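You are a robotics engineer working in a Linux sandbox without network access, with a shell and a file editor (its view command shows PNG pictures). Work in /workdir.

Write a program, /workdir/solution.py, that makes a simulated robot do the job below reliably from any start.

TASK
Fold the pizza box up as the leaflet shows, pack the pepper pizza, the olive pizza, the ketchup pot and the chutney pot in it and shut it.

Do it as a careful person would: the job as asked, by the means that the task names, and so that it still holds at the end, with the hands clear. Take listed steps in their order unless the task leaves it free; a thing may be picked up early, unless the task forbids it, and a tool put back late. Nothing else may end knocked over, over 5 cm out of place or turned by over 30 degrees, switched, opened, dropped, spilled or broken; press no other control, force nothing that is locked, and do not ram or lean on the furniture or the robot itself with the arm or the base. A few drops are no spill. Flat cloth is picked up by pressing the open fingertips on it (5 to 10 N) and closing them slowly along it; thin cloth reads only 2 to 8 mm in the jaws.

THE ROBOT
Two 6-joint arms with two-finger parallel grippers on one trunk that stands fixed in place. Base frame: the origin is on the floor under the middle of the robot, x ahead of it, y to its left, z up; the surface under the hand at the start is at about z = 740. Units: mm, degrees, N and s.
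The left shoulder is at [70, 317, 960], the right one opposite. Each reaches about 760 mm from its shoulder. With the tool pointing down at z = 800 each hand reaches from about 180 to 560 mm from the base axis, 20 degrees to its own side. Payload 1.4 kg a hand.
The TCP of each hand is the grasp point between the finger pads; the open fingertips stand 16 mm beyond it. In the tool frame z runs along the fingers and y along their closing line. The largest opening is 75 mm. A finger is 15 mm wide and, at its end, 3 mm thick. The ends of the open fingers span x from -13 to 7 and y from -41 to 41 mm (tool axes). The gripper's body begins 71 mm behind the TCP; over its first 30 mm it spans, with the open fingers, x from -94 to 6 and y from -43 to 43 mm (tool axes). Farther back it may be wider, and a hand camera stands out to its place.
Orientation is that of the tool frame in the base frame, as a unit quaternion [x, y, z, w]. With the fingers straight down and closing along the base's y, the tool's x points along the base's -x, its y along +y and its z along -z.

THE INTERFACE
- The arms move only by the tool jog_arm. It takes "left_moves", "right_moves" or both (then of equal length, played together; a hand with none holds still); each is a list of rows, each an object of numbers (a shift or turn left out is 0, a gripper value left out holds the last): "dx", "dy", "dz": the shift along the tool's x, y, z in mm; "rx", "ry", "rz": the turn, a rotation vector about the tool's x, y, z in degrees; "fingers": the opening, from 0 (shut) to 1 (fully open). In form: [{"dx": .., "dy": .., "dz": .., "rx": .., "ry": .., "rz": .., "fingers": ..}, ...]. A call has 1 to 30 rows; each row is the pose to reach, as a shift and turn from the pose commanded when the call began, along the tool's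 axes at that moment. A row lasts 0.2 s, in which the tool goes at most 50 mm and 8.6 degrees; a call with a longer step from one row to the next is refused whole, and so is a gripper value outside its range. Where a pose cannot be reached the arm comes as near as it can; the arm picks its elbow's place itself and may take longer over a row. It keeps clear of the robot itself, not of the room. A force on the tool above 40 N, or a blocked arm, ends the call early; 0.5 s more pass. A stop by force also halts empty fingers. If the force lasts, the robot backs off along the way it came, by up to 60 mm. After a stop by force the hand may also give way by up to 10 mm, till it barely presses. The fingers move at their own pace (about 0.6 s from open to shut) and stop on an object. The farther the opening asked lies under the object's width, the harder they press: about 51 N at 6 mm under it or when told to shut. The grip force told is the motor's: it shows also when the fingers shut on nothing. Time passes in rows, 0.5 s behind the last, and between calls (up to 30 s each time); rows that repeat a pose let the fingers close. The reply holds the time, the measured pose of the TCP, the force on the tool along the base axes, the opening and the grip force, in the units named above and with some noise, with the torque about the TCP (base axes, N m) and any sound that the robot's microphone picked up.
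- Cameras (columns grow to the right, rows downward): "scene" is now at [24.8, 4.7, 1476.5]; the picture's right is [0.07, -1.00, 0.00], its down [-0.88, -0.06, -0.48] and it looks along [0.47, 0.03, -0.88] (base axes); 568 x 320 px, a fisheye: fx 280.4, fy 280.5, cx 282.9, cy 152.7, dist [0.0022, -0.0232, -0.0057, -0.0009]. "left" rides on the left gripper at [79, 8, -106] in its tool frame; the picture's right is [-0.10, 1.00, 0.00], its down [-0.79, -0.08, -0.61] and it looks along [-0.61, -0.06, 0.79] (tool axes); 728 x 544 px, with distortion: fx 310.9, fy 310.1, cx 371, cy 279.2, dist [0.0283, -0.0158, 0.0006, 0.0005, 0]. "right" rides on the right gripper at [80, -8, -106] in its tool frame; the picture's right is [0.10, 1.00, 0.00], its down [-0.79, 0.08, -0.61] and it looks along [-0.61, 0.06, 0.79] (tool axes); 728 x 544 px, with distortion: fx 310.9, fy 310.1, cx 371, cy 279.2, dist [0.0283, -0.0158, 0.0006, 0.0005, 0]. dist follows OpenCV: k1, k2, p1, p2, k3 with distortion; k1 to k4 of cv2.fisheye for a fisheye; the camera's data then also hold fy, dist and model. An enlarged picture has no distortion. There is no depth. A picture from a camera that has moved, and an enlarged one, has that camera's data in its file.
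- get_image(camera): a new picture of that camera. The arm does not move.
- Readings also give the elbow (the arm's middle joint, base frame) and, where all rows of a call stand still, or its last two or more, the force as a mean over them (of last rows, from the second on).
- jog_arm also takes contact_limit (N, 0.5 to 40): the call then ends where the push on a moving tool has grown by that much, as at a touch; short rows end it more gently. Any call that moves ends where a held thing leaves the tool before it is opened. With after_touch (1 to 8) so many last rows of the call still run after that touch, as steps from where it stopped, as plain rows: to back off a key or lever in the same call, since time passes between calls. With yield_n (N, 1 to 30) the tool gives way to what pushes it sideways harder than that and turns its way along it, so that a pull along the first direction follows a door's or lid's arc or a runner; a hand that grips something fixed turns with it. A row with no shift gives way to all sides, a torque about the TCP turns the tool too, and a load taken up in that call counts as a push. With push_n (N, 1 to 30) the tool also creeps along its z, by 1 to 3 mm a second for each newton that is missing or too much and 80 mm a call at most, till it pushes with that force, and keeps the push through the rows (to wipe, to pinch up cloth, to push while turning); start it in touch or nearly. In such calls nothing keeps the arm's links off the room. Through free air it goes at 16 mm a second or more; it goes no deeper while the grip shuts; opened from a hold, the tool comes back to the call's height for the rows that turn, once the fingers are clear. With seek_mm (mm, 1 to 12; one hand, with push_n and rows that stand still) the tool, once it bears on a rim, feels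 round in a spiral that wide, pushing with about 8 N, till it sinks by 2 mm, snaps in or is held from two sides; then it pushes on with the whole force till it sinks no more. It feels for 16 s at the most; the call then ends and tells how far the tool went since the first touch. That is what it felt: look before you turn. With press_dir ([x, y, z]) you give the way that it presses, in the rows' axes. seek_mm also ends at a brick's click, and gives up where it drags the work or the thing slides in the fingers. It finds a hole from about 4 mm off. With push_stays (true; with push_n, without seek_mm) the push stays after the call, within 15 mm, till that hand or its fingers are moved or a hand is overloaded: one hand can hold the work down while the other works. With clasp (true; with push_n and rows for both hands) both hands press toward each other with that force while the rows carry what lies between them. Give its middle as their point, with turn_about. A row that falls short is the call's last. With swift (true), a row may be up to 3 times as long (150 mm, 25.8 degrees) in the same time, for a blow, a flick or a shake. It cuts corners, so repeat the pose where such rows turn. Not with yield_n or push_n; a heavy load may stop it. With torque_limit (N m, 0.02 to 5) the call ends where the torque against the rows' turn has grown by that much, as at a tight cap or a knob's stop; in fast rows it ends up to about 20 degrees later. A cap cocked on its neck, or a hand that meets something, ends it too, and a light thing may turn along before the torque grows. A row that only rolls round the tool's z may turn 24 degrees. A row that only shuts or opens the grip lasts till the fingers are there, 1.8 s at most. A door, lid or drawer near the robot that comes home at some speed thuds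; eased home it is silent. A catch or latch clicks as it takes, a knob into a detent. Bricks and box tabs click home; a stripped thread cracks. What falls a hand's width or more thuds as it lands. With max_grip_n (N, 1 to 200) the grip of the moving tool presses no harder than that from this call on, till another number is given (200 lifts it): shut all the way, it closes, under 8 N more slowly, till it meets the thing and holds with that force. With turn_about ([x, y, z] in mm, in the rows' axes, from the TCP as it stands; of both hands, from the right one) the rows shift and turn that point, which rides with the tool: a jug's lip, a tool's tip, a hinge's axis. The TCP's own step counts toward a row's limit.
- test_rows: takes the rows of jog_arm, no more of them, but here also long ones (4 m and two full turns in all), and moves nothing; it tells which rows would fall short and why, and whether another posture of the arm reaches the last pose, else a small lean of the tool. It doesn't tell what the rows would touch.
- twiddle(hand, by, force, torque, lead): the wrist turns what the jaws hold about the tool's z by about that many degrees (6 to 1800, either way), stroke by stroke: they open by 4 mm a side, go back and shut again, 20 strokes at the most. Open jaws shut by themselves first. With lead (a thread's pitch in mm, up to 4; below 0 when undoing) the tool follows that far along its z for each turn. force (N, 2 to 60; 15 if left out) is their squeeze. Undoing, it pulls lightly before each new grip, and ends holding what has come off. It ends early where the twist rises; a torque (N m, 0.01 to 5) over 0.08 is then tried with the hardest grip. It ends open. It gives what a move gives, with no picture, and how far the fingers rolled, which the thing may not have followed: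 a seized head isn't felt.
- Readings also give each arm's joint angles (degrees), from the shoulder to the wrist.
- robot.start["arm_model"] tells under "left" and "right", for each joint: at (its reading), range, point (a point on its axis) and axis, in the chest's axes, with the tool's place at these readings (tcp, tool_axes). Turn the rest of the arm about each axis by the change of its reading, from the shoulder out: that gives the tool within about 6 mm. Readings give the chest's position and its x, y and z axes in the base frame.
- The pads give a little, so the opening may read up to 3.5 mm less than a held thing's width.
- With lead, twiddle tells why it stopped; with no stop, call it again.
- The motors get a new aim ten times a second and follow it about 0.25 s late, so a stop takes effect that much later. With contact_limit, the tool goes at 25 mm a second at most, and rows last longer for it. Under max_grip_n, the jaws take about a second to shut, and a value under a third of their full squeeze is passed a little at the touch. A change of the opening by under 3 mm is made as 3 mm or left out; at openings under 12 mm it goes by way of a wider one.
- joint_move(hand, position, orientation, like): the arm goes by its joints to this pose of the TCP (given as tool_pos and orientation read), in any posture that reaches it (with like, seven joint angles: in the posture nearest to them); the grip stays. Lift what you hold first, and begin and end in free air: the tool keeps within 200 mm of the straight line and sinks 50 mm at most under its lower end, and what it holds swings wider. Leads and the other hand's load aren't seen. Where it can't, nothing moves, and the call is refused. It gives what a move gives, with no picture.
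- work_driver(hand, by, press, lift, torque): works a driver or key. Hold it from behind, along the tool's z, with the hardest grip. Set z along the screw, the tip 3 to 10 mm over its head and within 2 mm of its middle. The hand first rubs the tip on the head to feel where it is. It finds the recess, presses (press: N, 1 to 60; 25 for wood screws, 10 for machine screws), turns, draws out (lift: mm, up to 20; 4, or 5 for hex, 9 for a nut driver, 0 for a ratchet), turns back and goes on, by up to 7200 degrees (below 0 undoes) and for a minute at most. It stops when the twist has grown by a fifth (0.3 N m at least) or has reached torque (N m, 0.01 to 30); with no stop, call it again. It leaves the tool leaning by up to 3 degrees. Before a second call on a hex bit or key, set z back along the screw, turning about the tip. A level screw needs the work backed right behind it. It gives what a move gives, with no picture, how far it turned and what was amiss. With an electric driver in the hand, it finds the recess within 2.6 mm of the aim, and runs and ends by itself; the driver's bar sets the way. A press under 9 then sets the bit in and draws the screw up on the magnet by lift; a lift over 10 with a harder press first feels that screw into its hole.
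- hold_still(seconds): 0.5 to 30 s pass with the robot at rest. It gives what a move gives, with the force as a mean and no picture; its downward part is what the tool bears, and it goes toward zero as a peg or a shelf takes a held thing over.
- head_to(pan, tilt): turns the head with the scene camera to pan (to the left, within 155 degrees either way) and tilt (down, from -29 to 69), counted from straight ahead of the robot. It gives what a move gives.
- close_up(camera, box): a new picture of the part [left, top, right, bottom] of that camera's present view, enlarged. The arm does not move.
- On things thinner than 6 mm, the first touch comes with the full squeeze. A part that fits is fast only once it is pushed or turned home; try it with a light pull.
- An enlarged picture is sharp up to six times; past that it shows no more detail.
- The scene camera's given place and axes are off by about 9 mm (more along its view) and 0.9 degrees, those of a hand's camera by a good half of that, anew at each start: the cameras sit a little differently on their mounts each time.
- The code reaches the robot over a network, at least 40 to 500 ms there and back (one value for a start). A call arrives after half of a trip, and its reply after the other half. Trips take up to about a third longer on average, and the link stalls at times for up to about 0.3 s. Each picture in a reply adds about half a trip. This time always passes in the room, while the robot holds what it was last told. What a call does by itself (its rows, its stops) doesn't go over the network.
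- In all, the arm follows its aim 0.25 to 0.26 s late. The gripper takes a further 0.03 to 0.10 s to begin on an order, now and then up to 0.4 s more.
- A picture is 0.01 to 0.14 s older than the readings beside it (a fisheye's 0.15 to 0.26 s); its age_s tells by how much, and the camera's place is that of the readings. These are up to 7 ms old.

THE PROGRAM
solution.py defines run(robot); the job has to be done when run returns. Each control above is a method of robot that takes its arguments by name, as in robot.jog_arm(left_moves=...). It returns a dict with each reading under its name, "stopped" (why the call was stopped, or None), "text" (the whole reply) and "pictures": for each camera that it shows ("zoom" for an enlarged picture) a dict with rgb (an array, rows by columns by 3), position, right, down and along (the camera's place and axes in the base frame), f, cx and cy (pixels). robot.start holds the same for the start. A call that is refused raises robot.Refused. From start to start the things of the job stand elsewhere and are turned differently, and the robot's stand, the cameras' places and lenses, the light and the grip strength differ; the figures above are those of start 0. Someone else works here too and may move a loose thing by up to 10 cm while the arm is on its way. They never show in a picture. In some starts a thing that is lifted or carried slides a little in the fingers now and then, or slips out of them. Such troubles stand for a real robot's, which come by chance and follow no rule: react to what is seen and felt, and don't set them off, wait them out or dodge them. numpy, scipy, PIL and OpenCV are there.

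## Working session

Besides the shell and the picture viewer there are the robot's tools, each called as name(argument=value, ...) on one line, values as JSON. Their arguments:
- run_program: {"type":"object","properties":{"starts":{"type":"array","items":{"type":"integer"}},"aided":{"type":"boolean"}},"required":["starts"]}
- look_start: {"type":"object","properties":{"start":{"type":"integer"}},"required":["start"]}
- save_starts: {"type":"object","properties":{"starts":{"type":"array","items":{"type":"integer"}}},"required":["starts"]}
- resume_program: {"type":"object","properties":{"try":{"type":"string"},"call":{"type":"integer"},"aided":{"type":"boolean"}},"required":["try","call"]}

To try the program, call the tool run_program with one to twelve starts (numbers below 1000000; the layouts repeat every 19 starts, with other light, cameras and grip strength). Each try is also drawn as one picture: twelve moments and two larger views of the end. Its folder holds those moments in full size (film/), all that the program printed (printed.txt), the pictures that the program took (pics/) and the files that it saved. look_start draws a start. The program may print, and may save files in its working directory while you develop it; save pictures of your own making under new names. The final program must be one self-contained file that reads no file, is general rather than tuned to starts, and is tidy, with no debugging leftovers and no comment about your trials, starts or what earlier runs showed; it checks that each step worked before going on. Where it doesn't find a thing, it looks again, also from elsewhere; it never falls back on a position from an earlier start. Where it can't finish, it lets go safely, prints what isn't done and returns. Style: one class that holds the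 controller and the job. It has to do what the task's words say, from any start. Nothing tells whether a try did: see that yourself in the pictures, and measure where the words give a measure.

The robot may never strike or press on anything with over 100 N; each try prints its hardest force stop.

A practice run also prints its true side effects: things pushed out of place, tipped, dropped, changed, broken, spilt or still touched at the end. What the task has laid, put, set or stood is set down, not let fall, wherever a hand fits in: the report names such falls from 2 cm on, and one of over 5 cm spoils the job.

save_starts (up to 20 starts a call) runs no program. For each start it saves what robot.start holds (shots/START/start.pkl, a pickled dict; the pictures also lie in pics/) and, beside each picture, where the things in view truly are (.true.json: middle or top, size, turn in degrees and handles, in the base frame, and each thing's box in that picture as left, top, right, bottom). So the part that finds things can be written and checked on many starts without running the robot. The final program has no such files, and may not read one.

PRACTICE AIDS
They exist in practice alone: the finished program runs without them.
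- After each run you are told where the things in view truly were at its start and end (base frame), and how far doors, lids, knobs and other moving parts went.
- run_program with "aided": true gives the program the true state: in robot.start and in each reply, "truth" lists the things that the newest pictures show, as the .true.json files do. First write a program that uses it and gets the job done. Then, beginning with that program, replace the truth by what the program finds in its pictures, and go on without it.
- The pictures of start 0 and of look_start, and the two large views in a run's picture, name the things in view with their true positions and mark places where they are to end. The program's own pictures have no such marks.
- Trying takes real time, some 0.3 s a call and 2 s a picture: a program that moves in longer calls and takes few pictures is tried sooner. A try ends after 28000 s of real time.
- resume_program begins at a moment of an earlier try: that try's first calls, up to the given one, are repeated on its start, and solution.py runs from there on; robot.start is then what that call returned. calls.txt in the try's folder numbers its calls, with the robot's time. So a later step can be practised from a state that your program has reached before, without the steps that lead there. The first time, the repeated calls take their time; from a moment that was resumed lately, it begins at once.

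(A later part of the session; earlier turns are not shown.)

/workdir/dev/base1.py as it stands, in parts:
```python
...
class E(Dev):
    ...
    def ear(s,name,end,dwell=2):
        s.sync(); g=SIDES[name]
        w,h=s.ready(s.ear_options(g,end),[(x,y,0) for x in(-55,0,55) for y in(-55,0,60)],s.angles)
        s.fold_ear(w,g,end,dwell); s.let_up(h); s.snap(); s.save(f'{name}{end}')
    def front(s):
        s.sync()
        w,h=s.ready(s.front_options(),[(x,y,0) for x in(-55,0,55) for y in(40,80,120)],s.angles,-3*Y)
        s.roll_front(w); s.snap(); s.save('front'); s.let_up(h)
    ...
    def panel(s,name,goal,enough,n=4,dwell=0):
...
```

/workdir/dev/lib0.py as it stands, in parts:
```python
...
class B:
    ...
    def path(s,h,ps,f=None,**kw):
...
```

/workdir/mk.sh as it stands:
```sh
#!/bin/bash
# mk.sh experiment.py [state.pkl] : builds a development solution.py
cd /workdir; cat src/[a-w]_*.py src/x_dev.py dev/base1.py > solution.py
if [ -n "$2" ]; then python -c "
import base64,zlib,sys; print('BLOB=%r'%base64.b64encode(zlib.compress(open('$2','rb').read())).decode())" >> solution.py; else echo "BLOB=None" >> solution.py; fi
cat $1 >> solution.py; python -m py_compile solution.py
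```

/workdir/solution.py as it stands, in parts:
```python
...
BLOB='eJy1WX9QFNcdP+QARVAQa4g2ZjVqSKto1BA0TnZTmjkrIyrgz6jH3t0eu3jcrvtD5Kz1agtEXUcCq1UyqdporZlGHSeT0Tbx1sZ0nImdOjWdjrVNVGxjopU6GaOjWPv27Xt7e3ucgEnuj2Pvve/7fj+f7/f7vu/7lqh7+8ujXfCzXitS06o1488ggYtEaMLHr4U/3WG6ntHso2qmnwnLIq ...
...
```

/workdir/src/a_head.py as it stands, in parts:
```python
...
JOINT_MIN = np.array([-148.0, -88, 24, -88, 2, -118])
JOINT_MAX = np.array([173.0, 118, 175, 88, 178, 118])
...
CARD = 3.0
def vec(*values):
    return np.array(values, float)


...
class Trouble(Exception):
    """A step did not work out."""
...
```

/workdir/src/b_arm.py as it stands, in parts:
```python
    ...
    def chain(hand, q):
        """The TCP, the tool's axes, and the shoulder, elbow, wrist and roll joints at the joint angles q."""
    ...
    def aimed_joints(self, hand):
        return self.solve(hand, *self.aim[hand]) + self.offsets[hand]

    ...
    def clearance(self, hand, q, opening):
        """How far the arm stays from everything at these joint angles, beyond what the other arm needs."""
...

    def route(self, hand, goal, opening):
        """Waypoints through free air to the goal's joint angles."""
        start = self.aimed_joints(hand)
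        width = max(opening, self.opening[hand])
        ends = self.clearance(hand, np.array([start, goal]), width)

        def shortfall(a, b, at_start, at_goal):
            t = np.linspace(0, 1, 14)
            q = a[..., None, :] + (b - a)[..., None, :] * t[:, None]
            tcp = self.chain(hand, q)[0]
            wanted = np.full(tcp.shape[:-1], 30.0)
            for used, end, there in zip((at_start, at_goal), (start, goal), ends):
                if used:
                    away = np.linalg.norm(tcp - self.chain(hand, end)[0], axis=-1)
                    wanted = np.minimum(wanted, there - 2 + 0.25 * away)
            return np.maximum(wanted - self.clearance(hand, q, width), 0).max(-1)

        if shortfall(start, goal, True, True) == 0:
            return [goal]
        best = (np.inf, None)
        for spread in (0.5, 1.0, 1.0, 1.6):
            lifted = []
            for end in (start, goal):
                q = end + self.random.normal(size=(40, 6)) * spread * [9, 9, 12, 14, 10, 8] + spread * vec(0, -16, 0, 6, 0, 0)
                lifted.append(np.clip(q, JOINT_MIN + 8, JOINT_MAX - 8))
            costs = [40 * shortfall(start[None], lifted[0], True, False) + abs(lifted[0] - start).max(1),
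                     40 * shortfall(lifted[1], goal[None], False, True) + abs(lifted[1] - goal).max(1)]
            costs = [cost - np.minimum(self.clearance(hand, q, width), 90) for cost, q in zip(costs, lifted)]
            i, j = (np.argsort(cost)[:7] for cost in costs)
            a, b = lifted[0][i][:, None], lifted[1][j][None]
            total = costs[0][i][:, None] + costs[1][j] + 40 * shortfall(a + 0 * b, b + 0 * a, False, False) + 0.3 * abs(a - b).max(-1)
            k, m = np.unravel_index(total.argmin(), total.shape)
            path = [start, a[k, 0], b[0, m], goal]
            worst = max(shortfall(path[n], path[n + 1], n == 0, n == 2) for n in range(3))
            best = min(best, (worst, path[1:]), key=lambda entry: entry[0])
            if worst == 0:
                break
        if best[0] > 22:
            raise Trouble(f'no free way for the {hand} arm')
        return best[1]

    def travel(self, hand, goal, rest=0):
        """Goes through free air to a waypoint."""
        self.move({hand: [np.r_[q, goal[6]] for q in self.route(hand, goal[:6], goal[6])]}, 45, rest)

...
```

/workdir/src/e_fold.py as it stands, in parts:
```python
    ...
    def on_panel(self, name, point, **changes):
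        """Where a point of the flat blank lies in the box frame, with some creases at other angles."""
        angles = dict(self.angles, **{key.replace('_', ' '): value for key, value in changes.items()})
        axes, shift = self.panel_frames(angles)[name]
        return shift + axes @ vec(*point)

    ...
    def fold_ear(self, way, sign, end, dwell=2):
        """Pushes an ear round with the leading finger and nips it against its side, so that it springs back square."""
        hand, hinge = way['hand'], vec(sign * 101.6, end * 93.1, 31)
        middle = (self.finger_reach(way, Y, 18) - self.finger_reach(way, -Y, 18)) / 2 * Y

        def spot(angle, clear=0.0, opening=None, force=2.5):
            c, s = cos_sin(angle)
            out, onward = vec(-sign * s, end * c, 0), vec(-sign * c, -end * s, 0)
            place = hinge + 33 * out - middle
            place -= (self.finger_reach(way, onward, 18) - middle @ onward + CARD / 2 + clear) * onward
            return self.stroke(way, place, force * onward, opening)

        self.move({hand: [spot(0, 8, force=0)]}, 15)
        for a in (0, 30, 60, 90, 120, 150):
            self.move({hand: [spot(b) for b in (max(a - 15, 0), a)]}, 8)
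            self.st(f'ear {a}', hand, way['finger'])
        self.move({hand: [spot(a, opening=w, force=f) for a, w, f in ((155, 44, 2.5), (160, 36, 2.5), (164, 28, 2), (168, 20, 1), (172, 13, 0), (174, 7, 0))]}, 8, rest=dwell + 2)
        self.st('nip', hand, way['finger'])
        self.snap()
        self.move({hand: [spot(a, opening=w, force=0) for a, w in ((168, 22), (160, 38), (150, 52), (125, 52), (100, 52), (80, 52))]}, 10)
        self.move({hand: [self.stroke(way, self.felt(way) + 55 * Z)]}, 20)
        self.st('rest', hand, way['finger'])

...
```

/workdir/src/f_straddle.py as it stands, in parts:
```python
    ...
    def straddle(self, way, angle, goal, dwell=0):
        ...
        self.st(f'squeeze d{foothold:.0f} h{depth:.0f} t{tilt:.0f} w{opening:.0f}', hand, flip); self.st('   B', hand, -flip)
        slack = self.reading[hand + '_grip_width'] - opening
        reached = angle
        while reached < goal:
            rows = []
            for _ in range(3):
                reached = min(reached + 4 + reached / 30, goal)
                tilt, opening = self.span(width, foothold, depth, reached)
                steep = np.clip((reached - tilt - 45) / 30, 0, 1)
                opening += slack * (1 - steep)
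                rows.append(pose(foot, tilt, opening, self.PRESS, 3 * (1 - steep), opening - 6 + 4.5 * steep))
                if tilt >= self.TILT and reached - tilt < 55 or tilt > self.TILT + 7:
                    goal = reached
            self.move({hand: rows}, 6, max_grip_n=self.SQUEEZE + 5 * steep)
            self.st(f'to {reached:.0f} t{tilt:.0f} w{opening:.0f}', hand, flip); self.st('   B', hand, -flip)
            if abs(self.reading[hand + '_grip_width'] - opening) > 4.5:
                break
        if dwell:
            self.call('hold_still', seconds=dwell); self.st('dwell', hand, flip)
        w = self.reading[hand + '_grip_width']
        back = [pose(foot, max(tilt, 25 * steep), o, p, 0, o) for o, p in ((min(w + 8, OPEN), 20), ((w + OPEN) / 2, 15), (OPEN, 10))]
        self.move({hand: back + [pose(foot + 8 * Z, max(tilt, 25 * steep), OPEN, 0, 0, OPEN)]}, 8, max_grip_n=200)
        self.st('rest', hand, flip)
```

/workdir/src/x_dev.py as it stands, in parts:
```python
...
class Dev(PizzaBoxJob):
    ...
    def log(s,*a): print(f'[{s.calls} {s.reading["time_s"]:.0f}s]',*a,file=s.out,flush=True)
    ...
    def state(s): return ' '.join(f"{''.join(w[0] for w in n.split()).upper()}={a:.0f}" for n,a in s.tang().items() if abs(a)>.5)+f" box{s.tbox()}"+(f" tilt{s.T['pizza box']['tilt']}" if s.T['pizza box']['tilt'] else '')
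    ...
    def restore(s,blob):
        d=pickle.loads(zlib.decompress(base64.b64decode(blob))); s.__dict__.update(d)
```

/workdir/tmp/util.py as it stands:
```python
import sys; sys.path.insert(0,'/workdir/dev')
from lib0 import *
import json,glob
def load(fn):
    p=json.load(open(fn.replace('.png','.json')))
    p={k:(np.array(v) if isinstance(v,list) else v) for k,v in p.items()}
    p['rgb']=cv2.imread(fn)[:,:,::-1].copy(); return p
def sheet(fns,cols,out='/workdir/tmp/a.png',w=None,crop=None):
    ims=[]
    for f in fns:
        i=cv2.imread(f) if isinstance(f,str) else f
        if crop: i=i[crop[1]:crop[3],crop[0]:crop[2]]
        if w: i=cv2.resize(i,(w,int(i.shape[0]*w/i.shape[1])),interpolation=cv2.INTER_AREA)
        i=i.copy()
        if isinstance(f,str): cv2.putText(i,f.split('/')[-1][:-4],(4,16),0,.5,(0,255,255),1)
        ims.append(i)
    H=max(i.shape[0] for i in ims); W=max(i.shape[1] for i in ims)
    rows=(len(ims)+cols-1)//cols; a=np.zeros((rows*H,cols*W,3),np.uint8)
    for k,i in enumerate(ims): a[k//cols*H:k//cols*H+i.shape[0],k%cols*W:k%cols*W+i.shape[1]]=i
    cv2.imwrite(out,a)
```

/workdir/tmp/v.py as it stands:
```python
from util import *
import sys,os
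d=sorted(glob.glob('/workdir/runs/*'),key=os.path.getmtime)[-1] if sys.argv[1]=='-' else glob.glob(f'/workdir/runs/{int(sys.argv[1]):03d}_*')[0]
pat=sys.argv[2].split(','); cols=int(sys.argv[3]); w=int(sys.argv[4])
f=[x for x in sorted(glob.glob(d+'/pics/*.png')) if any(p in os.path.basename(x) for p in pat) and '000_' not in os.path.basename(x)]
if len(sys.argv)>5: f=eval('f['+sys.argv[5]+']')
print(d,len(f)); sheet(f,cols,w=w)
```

```bash
cd /workdir && cat > tmp/lg.py <<'E'
"""compact log view: lg.py RUN [from] [to]"""
import sys,glob,re,os
d=sorted(glob.glob('/workdir/runs/*'),key=os.path.getmtime)[-1] if sys.argv[1]=='-' else glob.glob(f'/workdir/runs/*{sys.argv[1]}*')[0]
L=open(d+'/log.txt').read().split('\n'); out=[]; last=''
for l in L:
    l=re.sub(r'\s+',' ',l).replace('[ ','[').replace(' ]',']').replace('. ',' ').replace('.]',']')
    m=re.match(r'\[\d+ \d+s\] B . tip (\[.*?\])',l)
    if m and out: out[-1]+=' B'+m.group(1); continue
    b=re.search(r' box\[.*?\]',l)
    if b:
        if b.group(0)==last: l=l.replace(last,'')
        last=b.group(0)
    if '-l' not in sys.argv: l=re.sub(r' lag \[.*?\]','',l)
    out.append(l)
a=[x for x in sys.argv[2:] if x!='-l']
print('\n'.join(eval('out['+a[0]+']') if a else out))
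E
python tmp/lg.py 017
```

```text
[30 71s] plan 0.0 right lean 0 [-101.6 60 1.5]
[34 82s] squeeze d19 h0 t-2 w69 r tip [-84.2 58.6 -0.3] F [-2.6 -2.2 26.5] w 67.5 g 15.4 box[341 -10 137] B[-151.6 58.5 -3.3]
[35 83s] to 12 t7 w67 r tip [-84.1 58.6 0.3] F [-2.7 -1.4 25.9] w 67.0 g 12.0 LS=13 B[-150.7 58.5 7.7]
[36 85s] to 26 t17 w66 r tip [-84.9 58.1 0.7] F [-0.6 2.3 26.2] w 61.3 g 0.0 LS=6 box[340 -9 137] B[-143.8 58 17.9]
[37 87s] to 41 t28 w64 r tip [-84.5 58.3 0.5] F [-0.9 2.2 27.3] w 57.0 g 0.0 LS=6 B[-135.3 57.8 26.5]
[38 89s] rest r tip [-83.6 56.9 8.3] F [-1 -4.8 -3.2] w 75.1 g 0.0 LS=6 box[339 -9 137]
[41 94s] squeeze d19 h6 t-2 w69 r tip [-84.9 58.4 0.4] F [1.1 3.8 23.6] w 67.5 g 7.8 LS=6 box[340 -9 137] B[-152.3 58.7 -2.6]
[42 96s] to 20 t7 w67 r tip [-84.2 58.9 0.2] F [-0.5 1.7 27] w 66.4 g 9.1 LS=20 B[-150.1 59.1 8.2]
[43 98s] to 34 t17 w65 r tip [-82.4 60.7 -0] F [-2.2 -1.8 25.8] w 64.5 g 8.5 LS=34 B[-144.3 60.8 18.4]
[44 100s] to 50 t29 w62 r tip [-83.3 60.5 0.3] F [-1.1 -0.7 27.2] w 60.5 g 7.5 LS=50 B[-136.4 60.5 29.4]
[45 102s] to 67 t38 w57 r tip [-85.1 59.9 0.8] F [-1.4 1.2 27.3] w 56.4 g 5.6 LS=62 B[-129.4 59.8 35.7]
[46 104s] rest r tip [-85.7 58.6 7.4] F [0.9 -0.8 -4] w 75.1 g 0.0 LS=27 box[339 -9 137]
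[49 110s] squeeze d24 h23 t-2 w69 r tip [-79.4 58.2 0.3] F [-0.7 0.3 25.9] w 66.4 g 16.0 LS=27 box[340 -9 137] B[-145.8 58.5 -2.6]
[50 112s] to 43 t7 w64 r tip [-78.5 59.1 0.6] F [-1.5 -0.7 26.7] w 63.2 g 8.4 LS=44 B[-141.2 59.3 8.6]
[51 114s] to 59 t18 w59 r tip [-80.9 59.4 1] F [-1.7 -1.2 25.1] w 55.6 g 8.4 LS=60 B[-133.7 59.3 18.3]
[52 116s] to 78 t30 w53 r tip [-82.2 59.4 0.9] F [-4.2 3.2 26.3] w 48.3 g 0.0 LS=77 B[-124.3 59.1 24.6]
[53 118s] rest r tip [-79 57.8 7.8] F [-0.3 0.3 -5] w 74.8 g 0.1 LS=36 box[339 -7 137]
[56 124s] squeeze d29 h29 t-2 w69 r tip [-75.4 58.8 0.5] F [-0.6 -2.7 23.8] w 64.3 g 2.9 LS=41 box[339 -8 137] B[-139.6 59.2 -2.4]
[57 126s] to 52 t7 w60 r tip [-74.2 59.3 0.2] F [-0.4 -1 26.5] w 54.8 g 0.8 LS=63 B[-128.7 59.3 6]
[58 127s] rest r tip [-75 58.2 7.5] F [-0.4 -3 -3.3] w 74.8 g 0.0 LS=36
[61 129s] SAVED left_side call 61
[61 129s] plan 0.0 right lean 0 [101.6 -30 1.5]
[65 137s] squeeze d19 h0 t-2 w69 r tip [83.7 -30.6 1.6] F [1.5 3.3 26.5] w 66.7 g 23.3 LS=36 B[150.3 -30.4 -2.1]
[66 138s] to 12 t7 w66 r tip [83 -29.4 1.1] F [2 -1.8 26.4] w 66.4 g 9.1 LS=36 RS=12 B[149 -29.2 8.1]
[67 140s] to 26 t17 w65 r tip [81.9 -29.2 1.2] F [2 -2.6 27] w 65.1 g 11.3 LS=36 RS=26 B[144.6 -29.1 18.8]
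[68 142s] to 41 t28 w63 r tip [81.4 -30.9 1.8] F [1.2 2.4 27.8] w 62.9 g 7.5 LS=36 RS=41 B[137.4 -30.9 30.3]
[69 144s] to 58 t38 w59 r tip [88.5 -31.7 2.6] F [2.2 -2.8 21.9] w 54.3 g 6.0 LS=36 RS=52 B[130.6 -31.6 36.9]
[70 155s] dwell r tip [88.5 -32 2.4] F [4.1 2.3 22.2] w 54.3 g 5.7 LS=36 RS=52
[71 157s] rest r tip [85.3 -31.8 9.4] F [0.2 -7.1 -3] w 74.8 g 0.0 LS=36 RS=26 box[340 -9 137]
[74 163s] squeeze d24 h22 t-2 w69 r tip [81.1 -31 1.9] F [-0.5 5.1 23.9] w 65.1 g 10.4 LS=36 RS=26 box[339 -8 137] B[146.1 -30.5 -1.2]
[75 166s] to 42 t7 w62 r tip [81 -30.7 2] F [1.7 -0.2 26.4] w 61.0 g 9.8 LS=36 RS=42 B[141.5 -30.5 10.1]
[76 168s] to 58 t18 w58 r tip [82.7 -31.3 2] F [0.7 3.2 27.5] w 53.7 g 8.2 LS=36 RS=59 B[133.7 -31.2 18.8]
[77 169s] to 77 t30 w52 r tip [84.9 -31.8 2.1] F [3.5 -3 24.7] w 46.7 g 0.1 LS=36 RS=74 box[340 -9 137] B[125.3 -31.9 25.6]
[78 180s] dwell r tip [85.1 -31.9 2.2] F [3.8 -1.2 25.2] w 46.4 g 0.0 LS=36 RS=74
[79 182s] rest r tip [81.1 -31.5 9.1] F [-0 -0.3 -3.5] w 74.8 g 0.1 LS=36 RS=42 box[341 -11 136]
[82 188s] squeeze d31 h31 t-0 w69 r tip [72.9 -30.2 1.9] F [1 -1 23.8] w 63.5 g 2.3 LS=36 RS=46 box[341 -10 136] B[136.4 -29.8 1.2]
[83 190s] to 59 t9 w59 r tip [72 -29.3 1.3] F [1.6 -1.9 25.6] w 54.8 g 0.0 LS=36 RS=67 B[126.2 -29 9.3]
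[84 192s] to 77 t18 w53 r tip [70.7 -28.4 0.7] F [1.3 -1.8 27.2] w 48.6 g 0.0 LS=36 RS=82 B[117.2 -28.2 14.8]
[85 194s] to 98 t27 w44 r tip [70.6 -28.9 0.5] F [2 -0.3 28.9] w 41.3 g 0.1 LS=36 RS=98 B[107.7 -28.8 18.7]
[86 196s] to 120 t35 w30 r tip [71.1 -30.5 1.1] F [-0.5 1.1 29.1] w 30.2 g 0.0 LS=36 RS=116 B[96.1 -30.5 18]
[87 197s] to 140 t44 w20 r tip [75.4 -31.4 2] F [-0.5 5.1 26.7] w 17.6 g 1.5 LS=36 RFE=-4 RBE=-4 RS=137 B[87.9 -31.4 14.4]
[88 208s] dwell r tip [75.8 -31.4 2.1] F [-0.7 3.3 25.1] w 17.3 g 0.4 LS=36 RFE=-5 RBE=-5 RS=137
[89 211s] rest r tip [73.2 -31.3 10.1] F [0.3 -3.3 -2.8] w 75.1 g 0.1 LS=36 RFE=-1 RBE=-1 RS=81
[92 213s] SAVED right_side call 92
```

```bash
cd /workdir && python - <<'E'
s=open('/workdir/src/f_straddle.py').read()
s=s.replace("if abs(self.reading[hand + '_grip_width'] - opening) > 4.5:","if self.reading[hand + '_grip_width'] > opening + 4.5:")
s=s.replace("reached - tilt < 55 or","reached - tilt < 42 or")
s=s.replace("steep = np.clip((reached - tilt - 45) / 30, 0, 1)","steep = np.clip((reached - tilt - 25) / 25, 0, 1)")
s=s.replace("        if dwell:\n","        if dwell and reached > 120:\n")
open('/workdir/src/f_straddle.py','w').write(s)
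s=open('/workdir/src/e_fold.py').read()
s=s.replace("hand, hinge = way['hand'], vec(sign * 101.6, end * 93.1, 31)","hand, hinge = way['hand'], self.on_panel(('left', 'right')[sign > 0] + ' side', (sign * 131.6, end * 93.1, CARD / 2))")
open('/workdir/src/e_fold.py','w').write(s)
E
cat > dev/g2.py <<'E'
def run(robot):
    s=E(robot); s.restore(BLOB)
    try:
        s.panel('left side',140,66,dwell=25); s.panel('right side',140,66,dwell=5)
        s.ear('left',-1); s.ear('right',-1)
        s.front()
    except Trouble as e: print('TROUBLE',e)
    print(s.state())
E
./mk.sh dev/g2.py runs/015_start8/state_cal.pkl && python tmp/fake.py 8
```

```text
[30 71s] plan 0.0 right lean 0 [-101.6   60.     1.5]
[83 199s] plan 0.0 right lean 0 [101.6 -30.    1.5]
[136 402s] plan 0.6 right back 0 lean -30 hold [55.  0.  3.] [-0.2  0.2 -0.9] cpu 0.1
[136 402s] plan 0.6 right back 0 lean -30 hold [55.  0.  3.] [-0.2  0.2 -0.9] cpu 0.1
TROUBLE no free way for the right arm
 box[340.  -9. 137.]
```

```bash
cd /workdir && python - <<'E'
s=open('/workdir/src/b_arm.py').read()
a=s.index("    def route(self"); b=s.index("    def travel(self")
s=s[:a]+'''    def route(self, hand, goal, opening):
        """Waypoints through free air to the goal's joint angles."""
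        ends = np.array([self.aimed_joints(hand), goal])
        width = max(opening, self.opening[hand])
        at_ends = self.clearance(hand, ends, width)
        places = self.chain(hand, ends)[0]
        shares = np.linspace(0, 1, 9)[1:, None]

        def shortfalls(vias):
            corners = np.concatenate([np.tile(ends[0], (len(vias), 1, 1)), vias, np.tile(goal, (len(vias), 1, 1))], 1)
            steps = np.diff(corners, axis=1)
            q = corners[:, :-1, None] + steps[:, :, None] * shares
            away = np.linalg.norm(self.chain(hand, q)[0][..., None, :] - places, axis=-1)
            wanted = np.minimum((at_ends - 3 + 0.2 * away).min(-1), 30)
            return np.maximum(wanted - self.clearance(hand, q, width), 0), np.linalg.norm(steps, axis=-1)

        best = ends[0] + (goal - ends[0]) * vec(0.2, 0.5, 0.8)[:, None]
        if shortfalls(best[None])[0].max() == 0:
            return [goal]
        for number in range(24):
            noise = self.random.normal(size=(30, 3, 6)) + self.random.normal(size=(30, 1, 6))
            vias = best + noise * [8, 10, 12, 14, 10, 10] * self.random.uniform(0.1, 1.3, (30, 1, 1))
            vias[0], vias[1:8, :, 1] = best, vias[1:8, :, 1] - (15 if number == 0 else 0)
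            vias = np.clip(vias, JOINT_MIN + self.offsets[hand] + 4, JOINT_MAX + self.offsets[hand] - 4)
            lacking, lengths = shortfalls(vias)
            worst = lacking.max((1, 2))
            chosen = np.argmin(30 * worst + (lacking.mean(2) * lengths).sum(1) + lengths.sum(1))
            best = vias[chosen]
            if worst[chosen] < number / 4:
                break
        if worst[chosen] > 20:
            raise Trouble(f'no free way for the {hand} arm')
        return list(best) + [goal]

'''+s[b:]
open('/workdir/src/b_arm.py','w').write(s)
s=open('/workdir/src/x_dev.py').read()
s+='''    def route(s,h,goal,opening):
        t=time.process_time()
        try: return super().route(h,goal,opening)
        finally:
            if time.process_time()-t>1.5: s.log('route cpu',h,round(time.process_time()-t,1),s.clearance(h,np.array([s.aimed_joints(h),goal]),opening),s.aimed_joints(h),goal)
'''
open('/workdir/src/x_dev.py','w').write(s)
E
./mk.sh dev/g2.py runs/015_start8/state_cal.pkl && python tmp/fake.py 8; grep route tmp/fk/log.txt
```

```text
[30 71s] plan 0.0 right lean 0 [-101.6   60.     1.5]
[83 199s] plan 0.0 right lean 0 [101.6 -30.    1.5]
[136 402s] plan 0.6 right back 0 lean -30 hold [55.  0.  3.] [-0.2  0.2 -0.9] cpu 0.1
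[165 500s] plan 0.0 left back 0 lean 0 hold [-55.  60.   3.] [ 0.  0. -1.] cpu 0.1
[189 572s] plan 0.0 left back 14 lean 0 hold [-55. 120.   3.] [ 0.  0. -1.] cpu 0.1
[217 640s] SAVED front call 217
 box[340.  -9. 137.]
```

resume_program(try="015_start8", call=30, aided=true)

```text
start 8: the program ran to its end; ended at 329 s after 131 calls; force stops 0; side effects: none; picture: runs/018_start8/film.png
truly, at the start (base frame, mm): pizza box middle [340.0, -9.0, 741.0], turned 137.0 degrees; pepper pizza middle [720.0, -13.0, 755.0], turned 178.0 degrees; pizza box inside top [338.0, -10.0, 743.0], turned 137.0 degrees; olive pizza middle [719.0, 73.0, 755.0], turned -178.0 degrees; ketchup pot middle [757.0, 181.0, 760.0], turned -180.0 degrees; chutney pot middle [681.0, 181.0, 760.0], turned -180.0 degrees; pizza box back wall middle [256.0, -98.0, 741.0], turned to -0.0 degrees (shut 90.0, open 0.0); pizza box left back ear middle [349.0, -184.0, 741.0], turned to 0.0 degrees (shut 90.0, open 0.0); pizza box left side middle [432.0, -96.0, 741.0], turned to 0.0 degrees (shut 90.0, open 0.0); pizza box lid middle [177.0, -183.0, 741.0], turned to 0.0 degrees (shut 90.0, open 0.0); pizza box left lid wing middle [259.0, -265.0, 741.0], turned to 0.0 degrees (shut 90.0, open 0.0); pizza box right front ear middle [331.0, 167.0, 741.0], turned to -0.0 degrees (shut 90.0, open 0.0); pizza box right back ear middle [164.0, -11.0, 741.0], turned to 0.0 degrees (shut 90.0, open 0.0); pizza box right side middle [247.0, 77.0, 741.0], turned to 0.0 degrees (shut 90.0, open 0.0); pizza box right lid wing middle [89.0, -106.0, 741.0], turned to 0.0 degrees (shut 90.0, open 0.0); box leaflet middle [530.0, -304.0, 873.0], turned -144.0 degrees
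truly, at the end (base frame, mm): pizza box middle [346.0, -21.0, 742.0], turned 134.0 degrees; pepper pizza middle [720.0, -13.0, 755.0], turned 178.0 degrees; pizza box inside top [345.0, -22.0, 743.0], turned 134.0 degrees; olive pizza middle [719.0, 73.0, 755.0], turned -178.0 degrees; chutney pot middle [681.0, 181.0, 760.0], turned -180.0 degrees; pizza box left back ear middle [332.0, -181.0, 766.0], turned to -0.5 degrees (shut 90.0, open 0.0); pizza box back wall middle [258.0, -105.0, 742.0], turned to 0.1 degrees (shut 90.0, open 0.0); pizza box front wall middle [434.0, 63.0, 742.0], turned to 0.3 degrees (shut 90.0, open 0.0); pizza box lid middle [174.0, -185.0, 742.0], turned to -0.0 degrees (shut 90.0, open 0.0); pizza box wall top middle [454.0, 83.0, 742.0], turned to -0.7 degrees (shut 90.0, open 0.0); pizza box right front ear middle [362.0, 139.0, 767.0], turned to 10.7 degrees (shut 90.0, open 0.0); pizza box left side middle [419.0, -97.0, 766.0], turned to 79.8 degrees (shut 90.0, open 0.0); pizza box inner wall middle [475.0, 102.0, 742.0], turned to -0.5 degrees (shut 90.0, open 0.0); pizza box left lid wing middle [252.0, -272.0, 742.0], turned to 0.0 degrees (shut 90.0, open 0.0); pizza box right back ear middle [182.0, -25.0, 765.0], turned to -1.2 degrees (shut 90.0, open 0.0); pizza box left front ear middle [507.0, -12.0, 767.0], turned to 0.9 degrees (shut 90.0, open 0.0)
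truly, parts that move: pizza box back wall turns from 90 (shut) to 0 (open) degrees: -0 at the start, -0 to 2.4 on the way, 0.1 at the end; pizza box left back ear turns from 90 (shut) to 0 (open) degrees: 0 at the start, -0.6 to 0 on the way, -0.5 at the end; pizza box left side turns from 90 (shut) to 0 (open) degrees: 0 at the start, 0 to 134.5 on the way, 79.8 at the end; pizza box lid turns from 90 (shut) to 0 (open) degrees: 0 at the start, -0.1 to 0.1 on the way, -0 at the end; pizza box left lid wing turns from 90 (shut) to 0 (open) degrees: 0 at the start, 0 to 0 on the way, 0 at the end; pizza box right front ear turns from 90 (shut) to 0 (open) degrees: -0 at the start, -1.2 to 24.9 on the way, 10.7 at the end; pizza box right back ear turns from 90 (shut) to 0 (open) degrees: 0 at the start, -1.2 to 0 on the way, -1.2 at the end; pizza box right side turns from 90 (shut) to 0 (open) degrees: 0 at the start, 0 to 130.4 on the way, 70.7 at the end
LS=80 RFE=11 RBE=-1 RS=71 WT=-1 LFE=1 box[346. -21. 134.]
```

```bash
cd /workdir && python tmp/lg.py 018 | cut -c1-150 | grep -v "^\S* \S* to [0-9][0-9] "; python tmp/v.py 18 zoom 4 320
```

```text
[30 71s] plan 0.0 right lean 0 [-101.6 60 1.5]
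[34 81s] squeeze d19 h0 t-2 w69 r tip [-84.7 56.9 -0.1] F [-1.3 0.1 26.9] w 67.2 g 15.4 box[341 -10 137] B[-151.8 57.2 -3]
[39 91s] rest r tip [-85 56.6 8.7] F [0.6 -3.8 -4] w 74.5 g 0.1 LS=6
[42 97s] squeeze d19 h5 t-2 w69 r tip [-86.8 58.1 0.3] F [-0.1 -3.4 22.7] w 66.2 g 14.1 LS=6 box[340 -9 137] B[-152.9 58.5 -2.7]
[46 105s] STOPPED stopped in row 4 (right hand): the held thing left the tool; the commanded pose is now the measured one
[46 105s] TROUBLE the arm was stopped: stopped in row 4 (right hand): the held thing left the tool; the commanded pose is now the measured one
[50 111s] squeeze d23 h21 t-2 w69 r tip [-79.6 63.1 -0.4] F [-3.1 -1.4 27.5] w 67.0 g 13.2 LS=25 box[338 -7 137] B[-146.5 63 -3.1]
[55 119s] to 117 t38 w29 r tip [-81.8 62 0.7] F [-3 -0.1 24.6] w 25.7 g 0.0 LS=115 B[-101.9 62 16.8]
[56 120s] to 140 t46 w15 r tip [-82.1 61.6 1.2] F [-3.2 3.6 26.1] w 13.8 g 0.1 LS=134 B[-91.5 61.6 11.2]
[57 146s] dwell r tip [-82.1 61.4 1.2] F [-1.5 1.2 22.8] w 13.8 g 0.1 LBE=-1 LS=134 LFE=-1
[58 149s] rest r tip [-76.7 61.2 6.4] F [-0.7 -1 -2.5] w 75.1 g 0.1 LBE=-1 LS=80 LFE=-1 box[337 -6 137]
[61 151s] SAVED left_side call 61
[61 151s] plan 0.02 right lean 0 [101.6 -30 1.5]
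[65 159s] squeeze d19 h0 t-2 w69 r tip [85.5 -31 1.5] F [1.3 -2.4 26.9] w 65.9 g 15.0 LBE=-1 LS=80 LFE=-1 box[337 -5 137] B[151.3 -31.1 -1.5]
[70 168s] rest r tip [88.4 -33 10.1] F [-0.7 -5.2 -4.2] w 75.1 g 0.1 LBE=-1 LS=80 RS=21 LFE=-1
[73 174s] squeeze d22 h18 t-2 w69 r tip [86.6 -31.7 2.2] F [0.8 -3.2 23.4] w 64.0 g 0.5 LBE=-1 LS=80 RS=21 LFE=-1 box[338 -7 137] B[150.5 -31.7 -0.3]
[78 183s] to 111 t38 w33 r tip [93.7 -33.6 2] F [3.2 -0.5 27] w 41.9 g 12.9 LBE=-1 LS=80 RS=69 LFE=-1 box[341 -11 136] B[125.1 -33.7 29.8]
[79 186s] rest r tip [88.9 -32.9 9.7] F [0.1 -0.4 -3.4] w 75.1 g 0.1 LBE=-1 LS=80 RS=37 LFE=-1 box[343 -13 136]
[82 193s] squeeze d29 h30 t-2 w69 r tip [80.9 -30.2 1.9] F [0.3 -4.2 24.1] w 63.5 g 1.1 LBE=-1 LS=80 RS=37 LFE=-1 box[342 -12 136] B[144.4 -30.3 0.1]
[86 200s] to 113 t36 w36 r tip [78.8 -30.8 1.1] F [-0.6 0.4 29.4] w 35.6 g 0.2 LBE=-1 LS=80 RS=104 LFE=-1 B[107.5 -31 22.2]
[87 202s] to 137 t44 w20 r tip [81.9 -32.2 2.2] F [-3.6 -2.2 25.3] w 18.1 g 0.0 LBE=-1 LS=80 RS=130 LFE=-1 B[94.6 -32.1 15.2]
[88 203s] to 140 t44 w19 r tip [86.3 -33.4 2.4] F [2.4 6.4 25.4] w 16.7 g 0.1 LBE=-1 LS=80 RFE=-1 RBE=-1 RS=126 LFE=-1 B[97.6 -33.3 14.7]
[89 209s] dwell r tip [86.4 -33.5 2.5] F [2.6 4.2 23.9] w 16.7 g 0.0 LBE=-1 LS=80 RFE=-1 RBE=-1 RS=126 LFE=-1
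[90 212s] rest r tip [81.2 -32.7 10.9] F [2 3.2 -1.1] w 75.1 g 0.2 LS=80 RFE=-1 RBE=-1 RS=71 LFE=-1 box[343 -13 136]
[93 214s] SAVED right_side call 93
[93 214s] plan 0.6 right back 0 lean -30 hold [55 0 3] [-0.2 0.2 -0.9] cpu 0.1
[98 229s] hold l tip [66.5 -9.9 2.8] F [-1 3.5 20.3] w 0.0 g 44.7 LS=80 RFE=-1 RBE=-1 RS=71 LFE=-1
[101 238s] ear 0 r tip [-111.5 -127.8 26.4] F [-4.2 -8 -1.7] w 52.1 g 0.0 LS=86 RFE=-1 RBE=-1 RS=71 LFE=2
[102 239s] ear 30 r tip [-97.7 -128.7 25.2] F [-1.9 -0 -1.2] w 52.1 g 0.0 LS=102 RFE=-1 RBE=-1 RS=71 LFE=5
[103 240s] ear 60 r tip [-93.3 -126.9 24.8] F [-7.3 -11 -3.3] w 51.8 g 0.1 LS=108 RFE=-1 RBE=-1 RS=71 LFE=6
[104 242s] ear 90 r tip [-91 -118.4 28.6] F [-8.3 -9.8 -1.2] w 51.8 g 0.1 LS=110 RFE=-1 RBE=-1 RS=71 LFE=5
[105 243s] ear 120 r tip [-92 -103.6 31.4] F [-5.8 -9.9 -1.2] w 51.8 g 0.0 LS=109 RFE=-1 RBE=-1 RS=71 LFE=5
[106 245s] ear 150 r tip [-96.6 -78.8 28.1] F [-4.4 -8.1 -2.1] w 52.1 g 0.1 LS=107 RFE=-1 RBE=-1 RS=71 LFE=1
[107 247s] nip r tip [-105 -64.4 26.5] F [-3.2 -7.6 -2.2] w 6.2 g 0.0 LS=97 RFE=-1 RBE=-1 RS=71 LFE=1
[111 251s] rest r tip [-86 -119.6 78.5] F [0.3 -0.7 -3.3] w 51.8 g 0.1 LS=80 RFE=-1 RBE=-1 RS=71 LFE=1 box[343 -12 136]
[114 253s] SAVED left-1 call 114
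[114 253s] plan 0.0 left back 0 lean 0 hold [-55 60 3] [0 0 -1] cpu 0.1
[119 267s] hold r tip [-48.3 69.8 -0.6] F [-2.3 -0.5 24.1] w 0.0 g 42.0 LS=80 RFE=-1 RBE=-1 RS=71 LFE=1
[122 273s] ear 0 l tip [113.8 -123 33.1] F [6.8 2.5 3.7] w 51.8 g 0.1 LS=80 RFE=8 RBE=-1 RS=82 LFE=1
[123 274s] ear 30 l tip [102 -124.3 32.5] F [6.8 3 2.1] w 51.8 g 0.1 LS=80 RFE=12 RBE=-1 RS=94 LFE=1
[124 275s] ear 60 l tip [95 -121.1 32.6] F [9.2 -1.9 4.8] w 51.6 g 0.0 LS=80 RFE=24 RBE=-1 RS=96 FW=-1 LFE=1
[125 277s] ear 90 l tip [90.3 -117.9 31.4] F [10.4 -9.1 12.5] w 51.3 g 0.0 BW=1 LS=80 RFE=25 RBE=-1 RS=103 FW=-4 WT=3 LFE=1 tilt1
[126 278s] ear 120 l tip [91 -113.4 28.9] F [6.6 -16.2 11.6] w 51.3 g 0.1 BW=1 LS=80 RFE=25 RBE=-1 RS=106 FW=-6 WT=5 LFE=1 tilt1
[127 280s] ear 150 l tip [105.4 -88.9 26.4] F [1.4 -13.4 3.7] w 51.6 g 0.2 BW=1 LS=80 RFE=24 RBE=-1 RS=100 FW=-3 WT=2 LFE=1 box[333 -22 139] tilt1
[128 282s] nip l tip [112.9 -61.3 30.2] F [7.3 -1.3 1.8] w 5.9 g 0.1 LS=80 RFE=10 RBE=-1 RS=95 WT=1 LFE=1 box[332 -22 140]
[132 286s] rest l tip [84 -113.7 84.5] F [-0.7 -0.1 -3.6] w 52.4 g 0.0 LS=80 RFE=11 RBE=-1 RS=71 LFE=1 box[347 -21 133]
[135 288s] SAVED right-1 call 135
[135 288s] plan 0.17 left back 14 lean -15 hold [-55 120 3] [0 0 -1] cpu 0.1
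[140 297s] hold r tip [-45.6 126.3 0.1] F [-1.7 1.9 24.4] w 0.0 g 41.5 LS=80 RFE=11 RBE=-1 RS=71 LFE=1
[143 304s] down l tip [22.1 -215.8 0.6] F [1.9 1.3 2.8] w 75.1 g 0.1 LS=80 RFE=11 RBE=-1 RS=71 LFE=1
[144 307s] edge l tip [23.8 -194.8 -0] F [-1.3 -8.9 0.1] w 75.1 g 0.2 LS=80 RFE=11 RBE=-1 RS=71 LFE=1 box[346 -21 134]
[145 309s] roll 2 1 l tip [22.9 -195.2 4.3] F [0.1 -9.8 -4] w 75.1 g 0.4 BW=1 LS=80 RFE=11 RBE=-1 RS=71 LFE=1 tilt1
[146 310s] roll 5 3 l tip [23 -195.5 12.6] F [0.9 -9 -4.5] w 75.1 g 0.0 BW=2 LS=80 RFE=11 RBE=-1 RS=71 FW=2 LFE=1 tilt2
[147 311s] roll 10 6 l tip [22.8 -194.6 25.7] F [0.7 -8.2 -4.1] w 75.1 g 0.1 BW=2 LS=80 RFE=11 RBE=-1 RS=71 FW=2 WT=5 LFE=1 IW=4 tilt2
[148 312s] roll 20 10 l tip [21.1 -167.7 50.6] F [-7.7 -5.7 -2] w 75.1 g 0.0 LS=80 RFE=11 RBE=-1 RS=71 WT=-1 LFE=1
[149 314s] roll 30 14 l tip [19.5 -152.7 69.1] F [-7.8 -4.3 -0.5] w 75.1 g 0.0 LS=80 RFE=11 RBE=-1 RS=71 WT=-1 LFE=1
[150 315s] roll 40 17 l tip [23.2 -134.7 74.5] F [-6.3 -3.2 -1.2] w 75.1 g 0.1 LS=80 RFE=11 RBE=-1 RS=71 WT=-1 LFE=1
[151 316s] roll 50 20 l tip [21.3 -117.6 77.1] F [-8.7 -4.1 -1.8] w 75.1 g 0.0 LS=80 RFE=11 RBE=-1 RS=71 WT=-1 LFE=1
[152 318s] roll 65 28 l tip [21.6 -88.4 80] F [-7.8 -3.2 -1.9] w 75.1 g 0.1 LS=80 RFE=11 RBE=-1 RS=71 WT=-1 LFE=1
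[153 320s] roll 80 40 l tip [23.3 -62.2 64.8] F [-7.6 -2.5 -1.5] w 75.1 g 0.1 LS=80 RFE=11 RBE=-1 RS=71 WT=-1 LFE=1
[154 321s] roll 88 52 l tip [22.1 -55.6 48.8] F [0.6 -1.3 3.1] w 75.1 g 0.1 LS=80 RFE=11 RBE=-1 RS=71 WT=-1 LFE=1
[155 323s] roll 90 65 l tip [21.4 -65 32.7] F [1.1 0.2 3.8] w 75.1 g 0.0 LS=80 RFE=11 RBE=-1 RS=71 WT=-1 LFE=1
[158 327s] rest l tip [14.7 -144.2 112.6] F [-0.7 0.4 -3.3] w 75.1 g 0.1 LS=80 RFE=11 RBE=-1 RS=71 WT=-1 LFE=1
[160 327s] SAVED front call 160

/workdir/runs/018_start8 8
```

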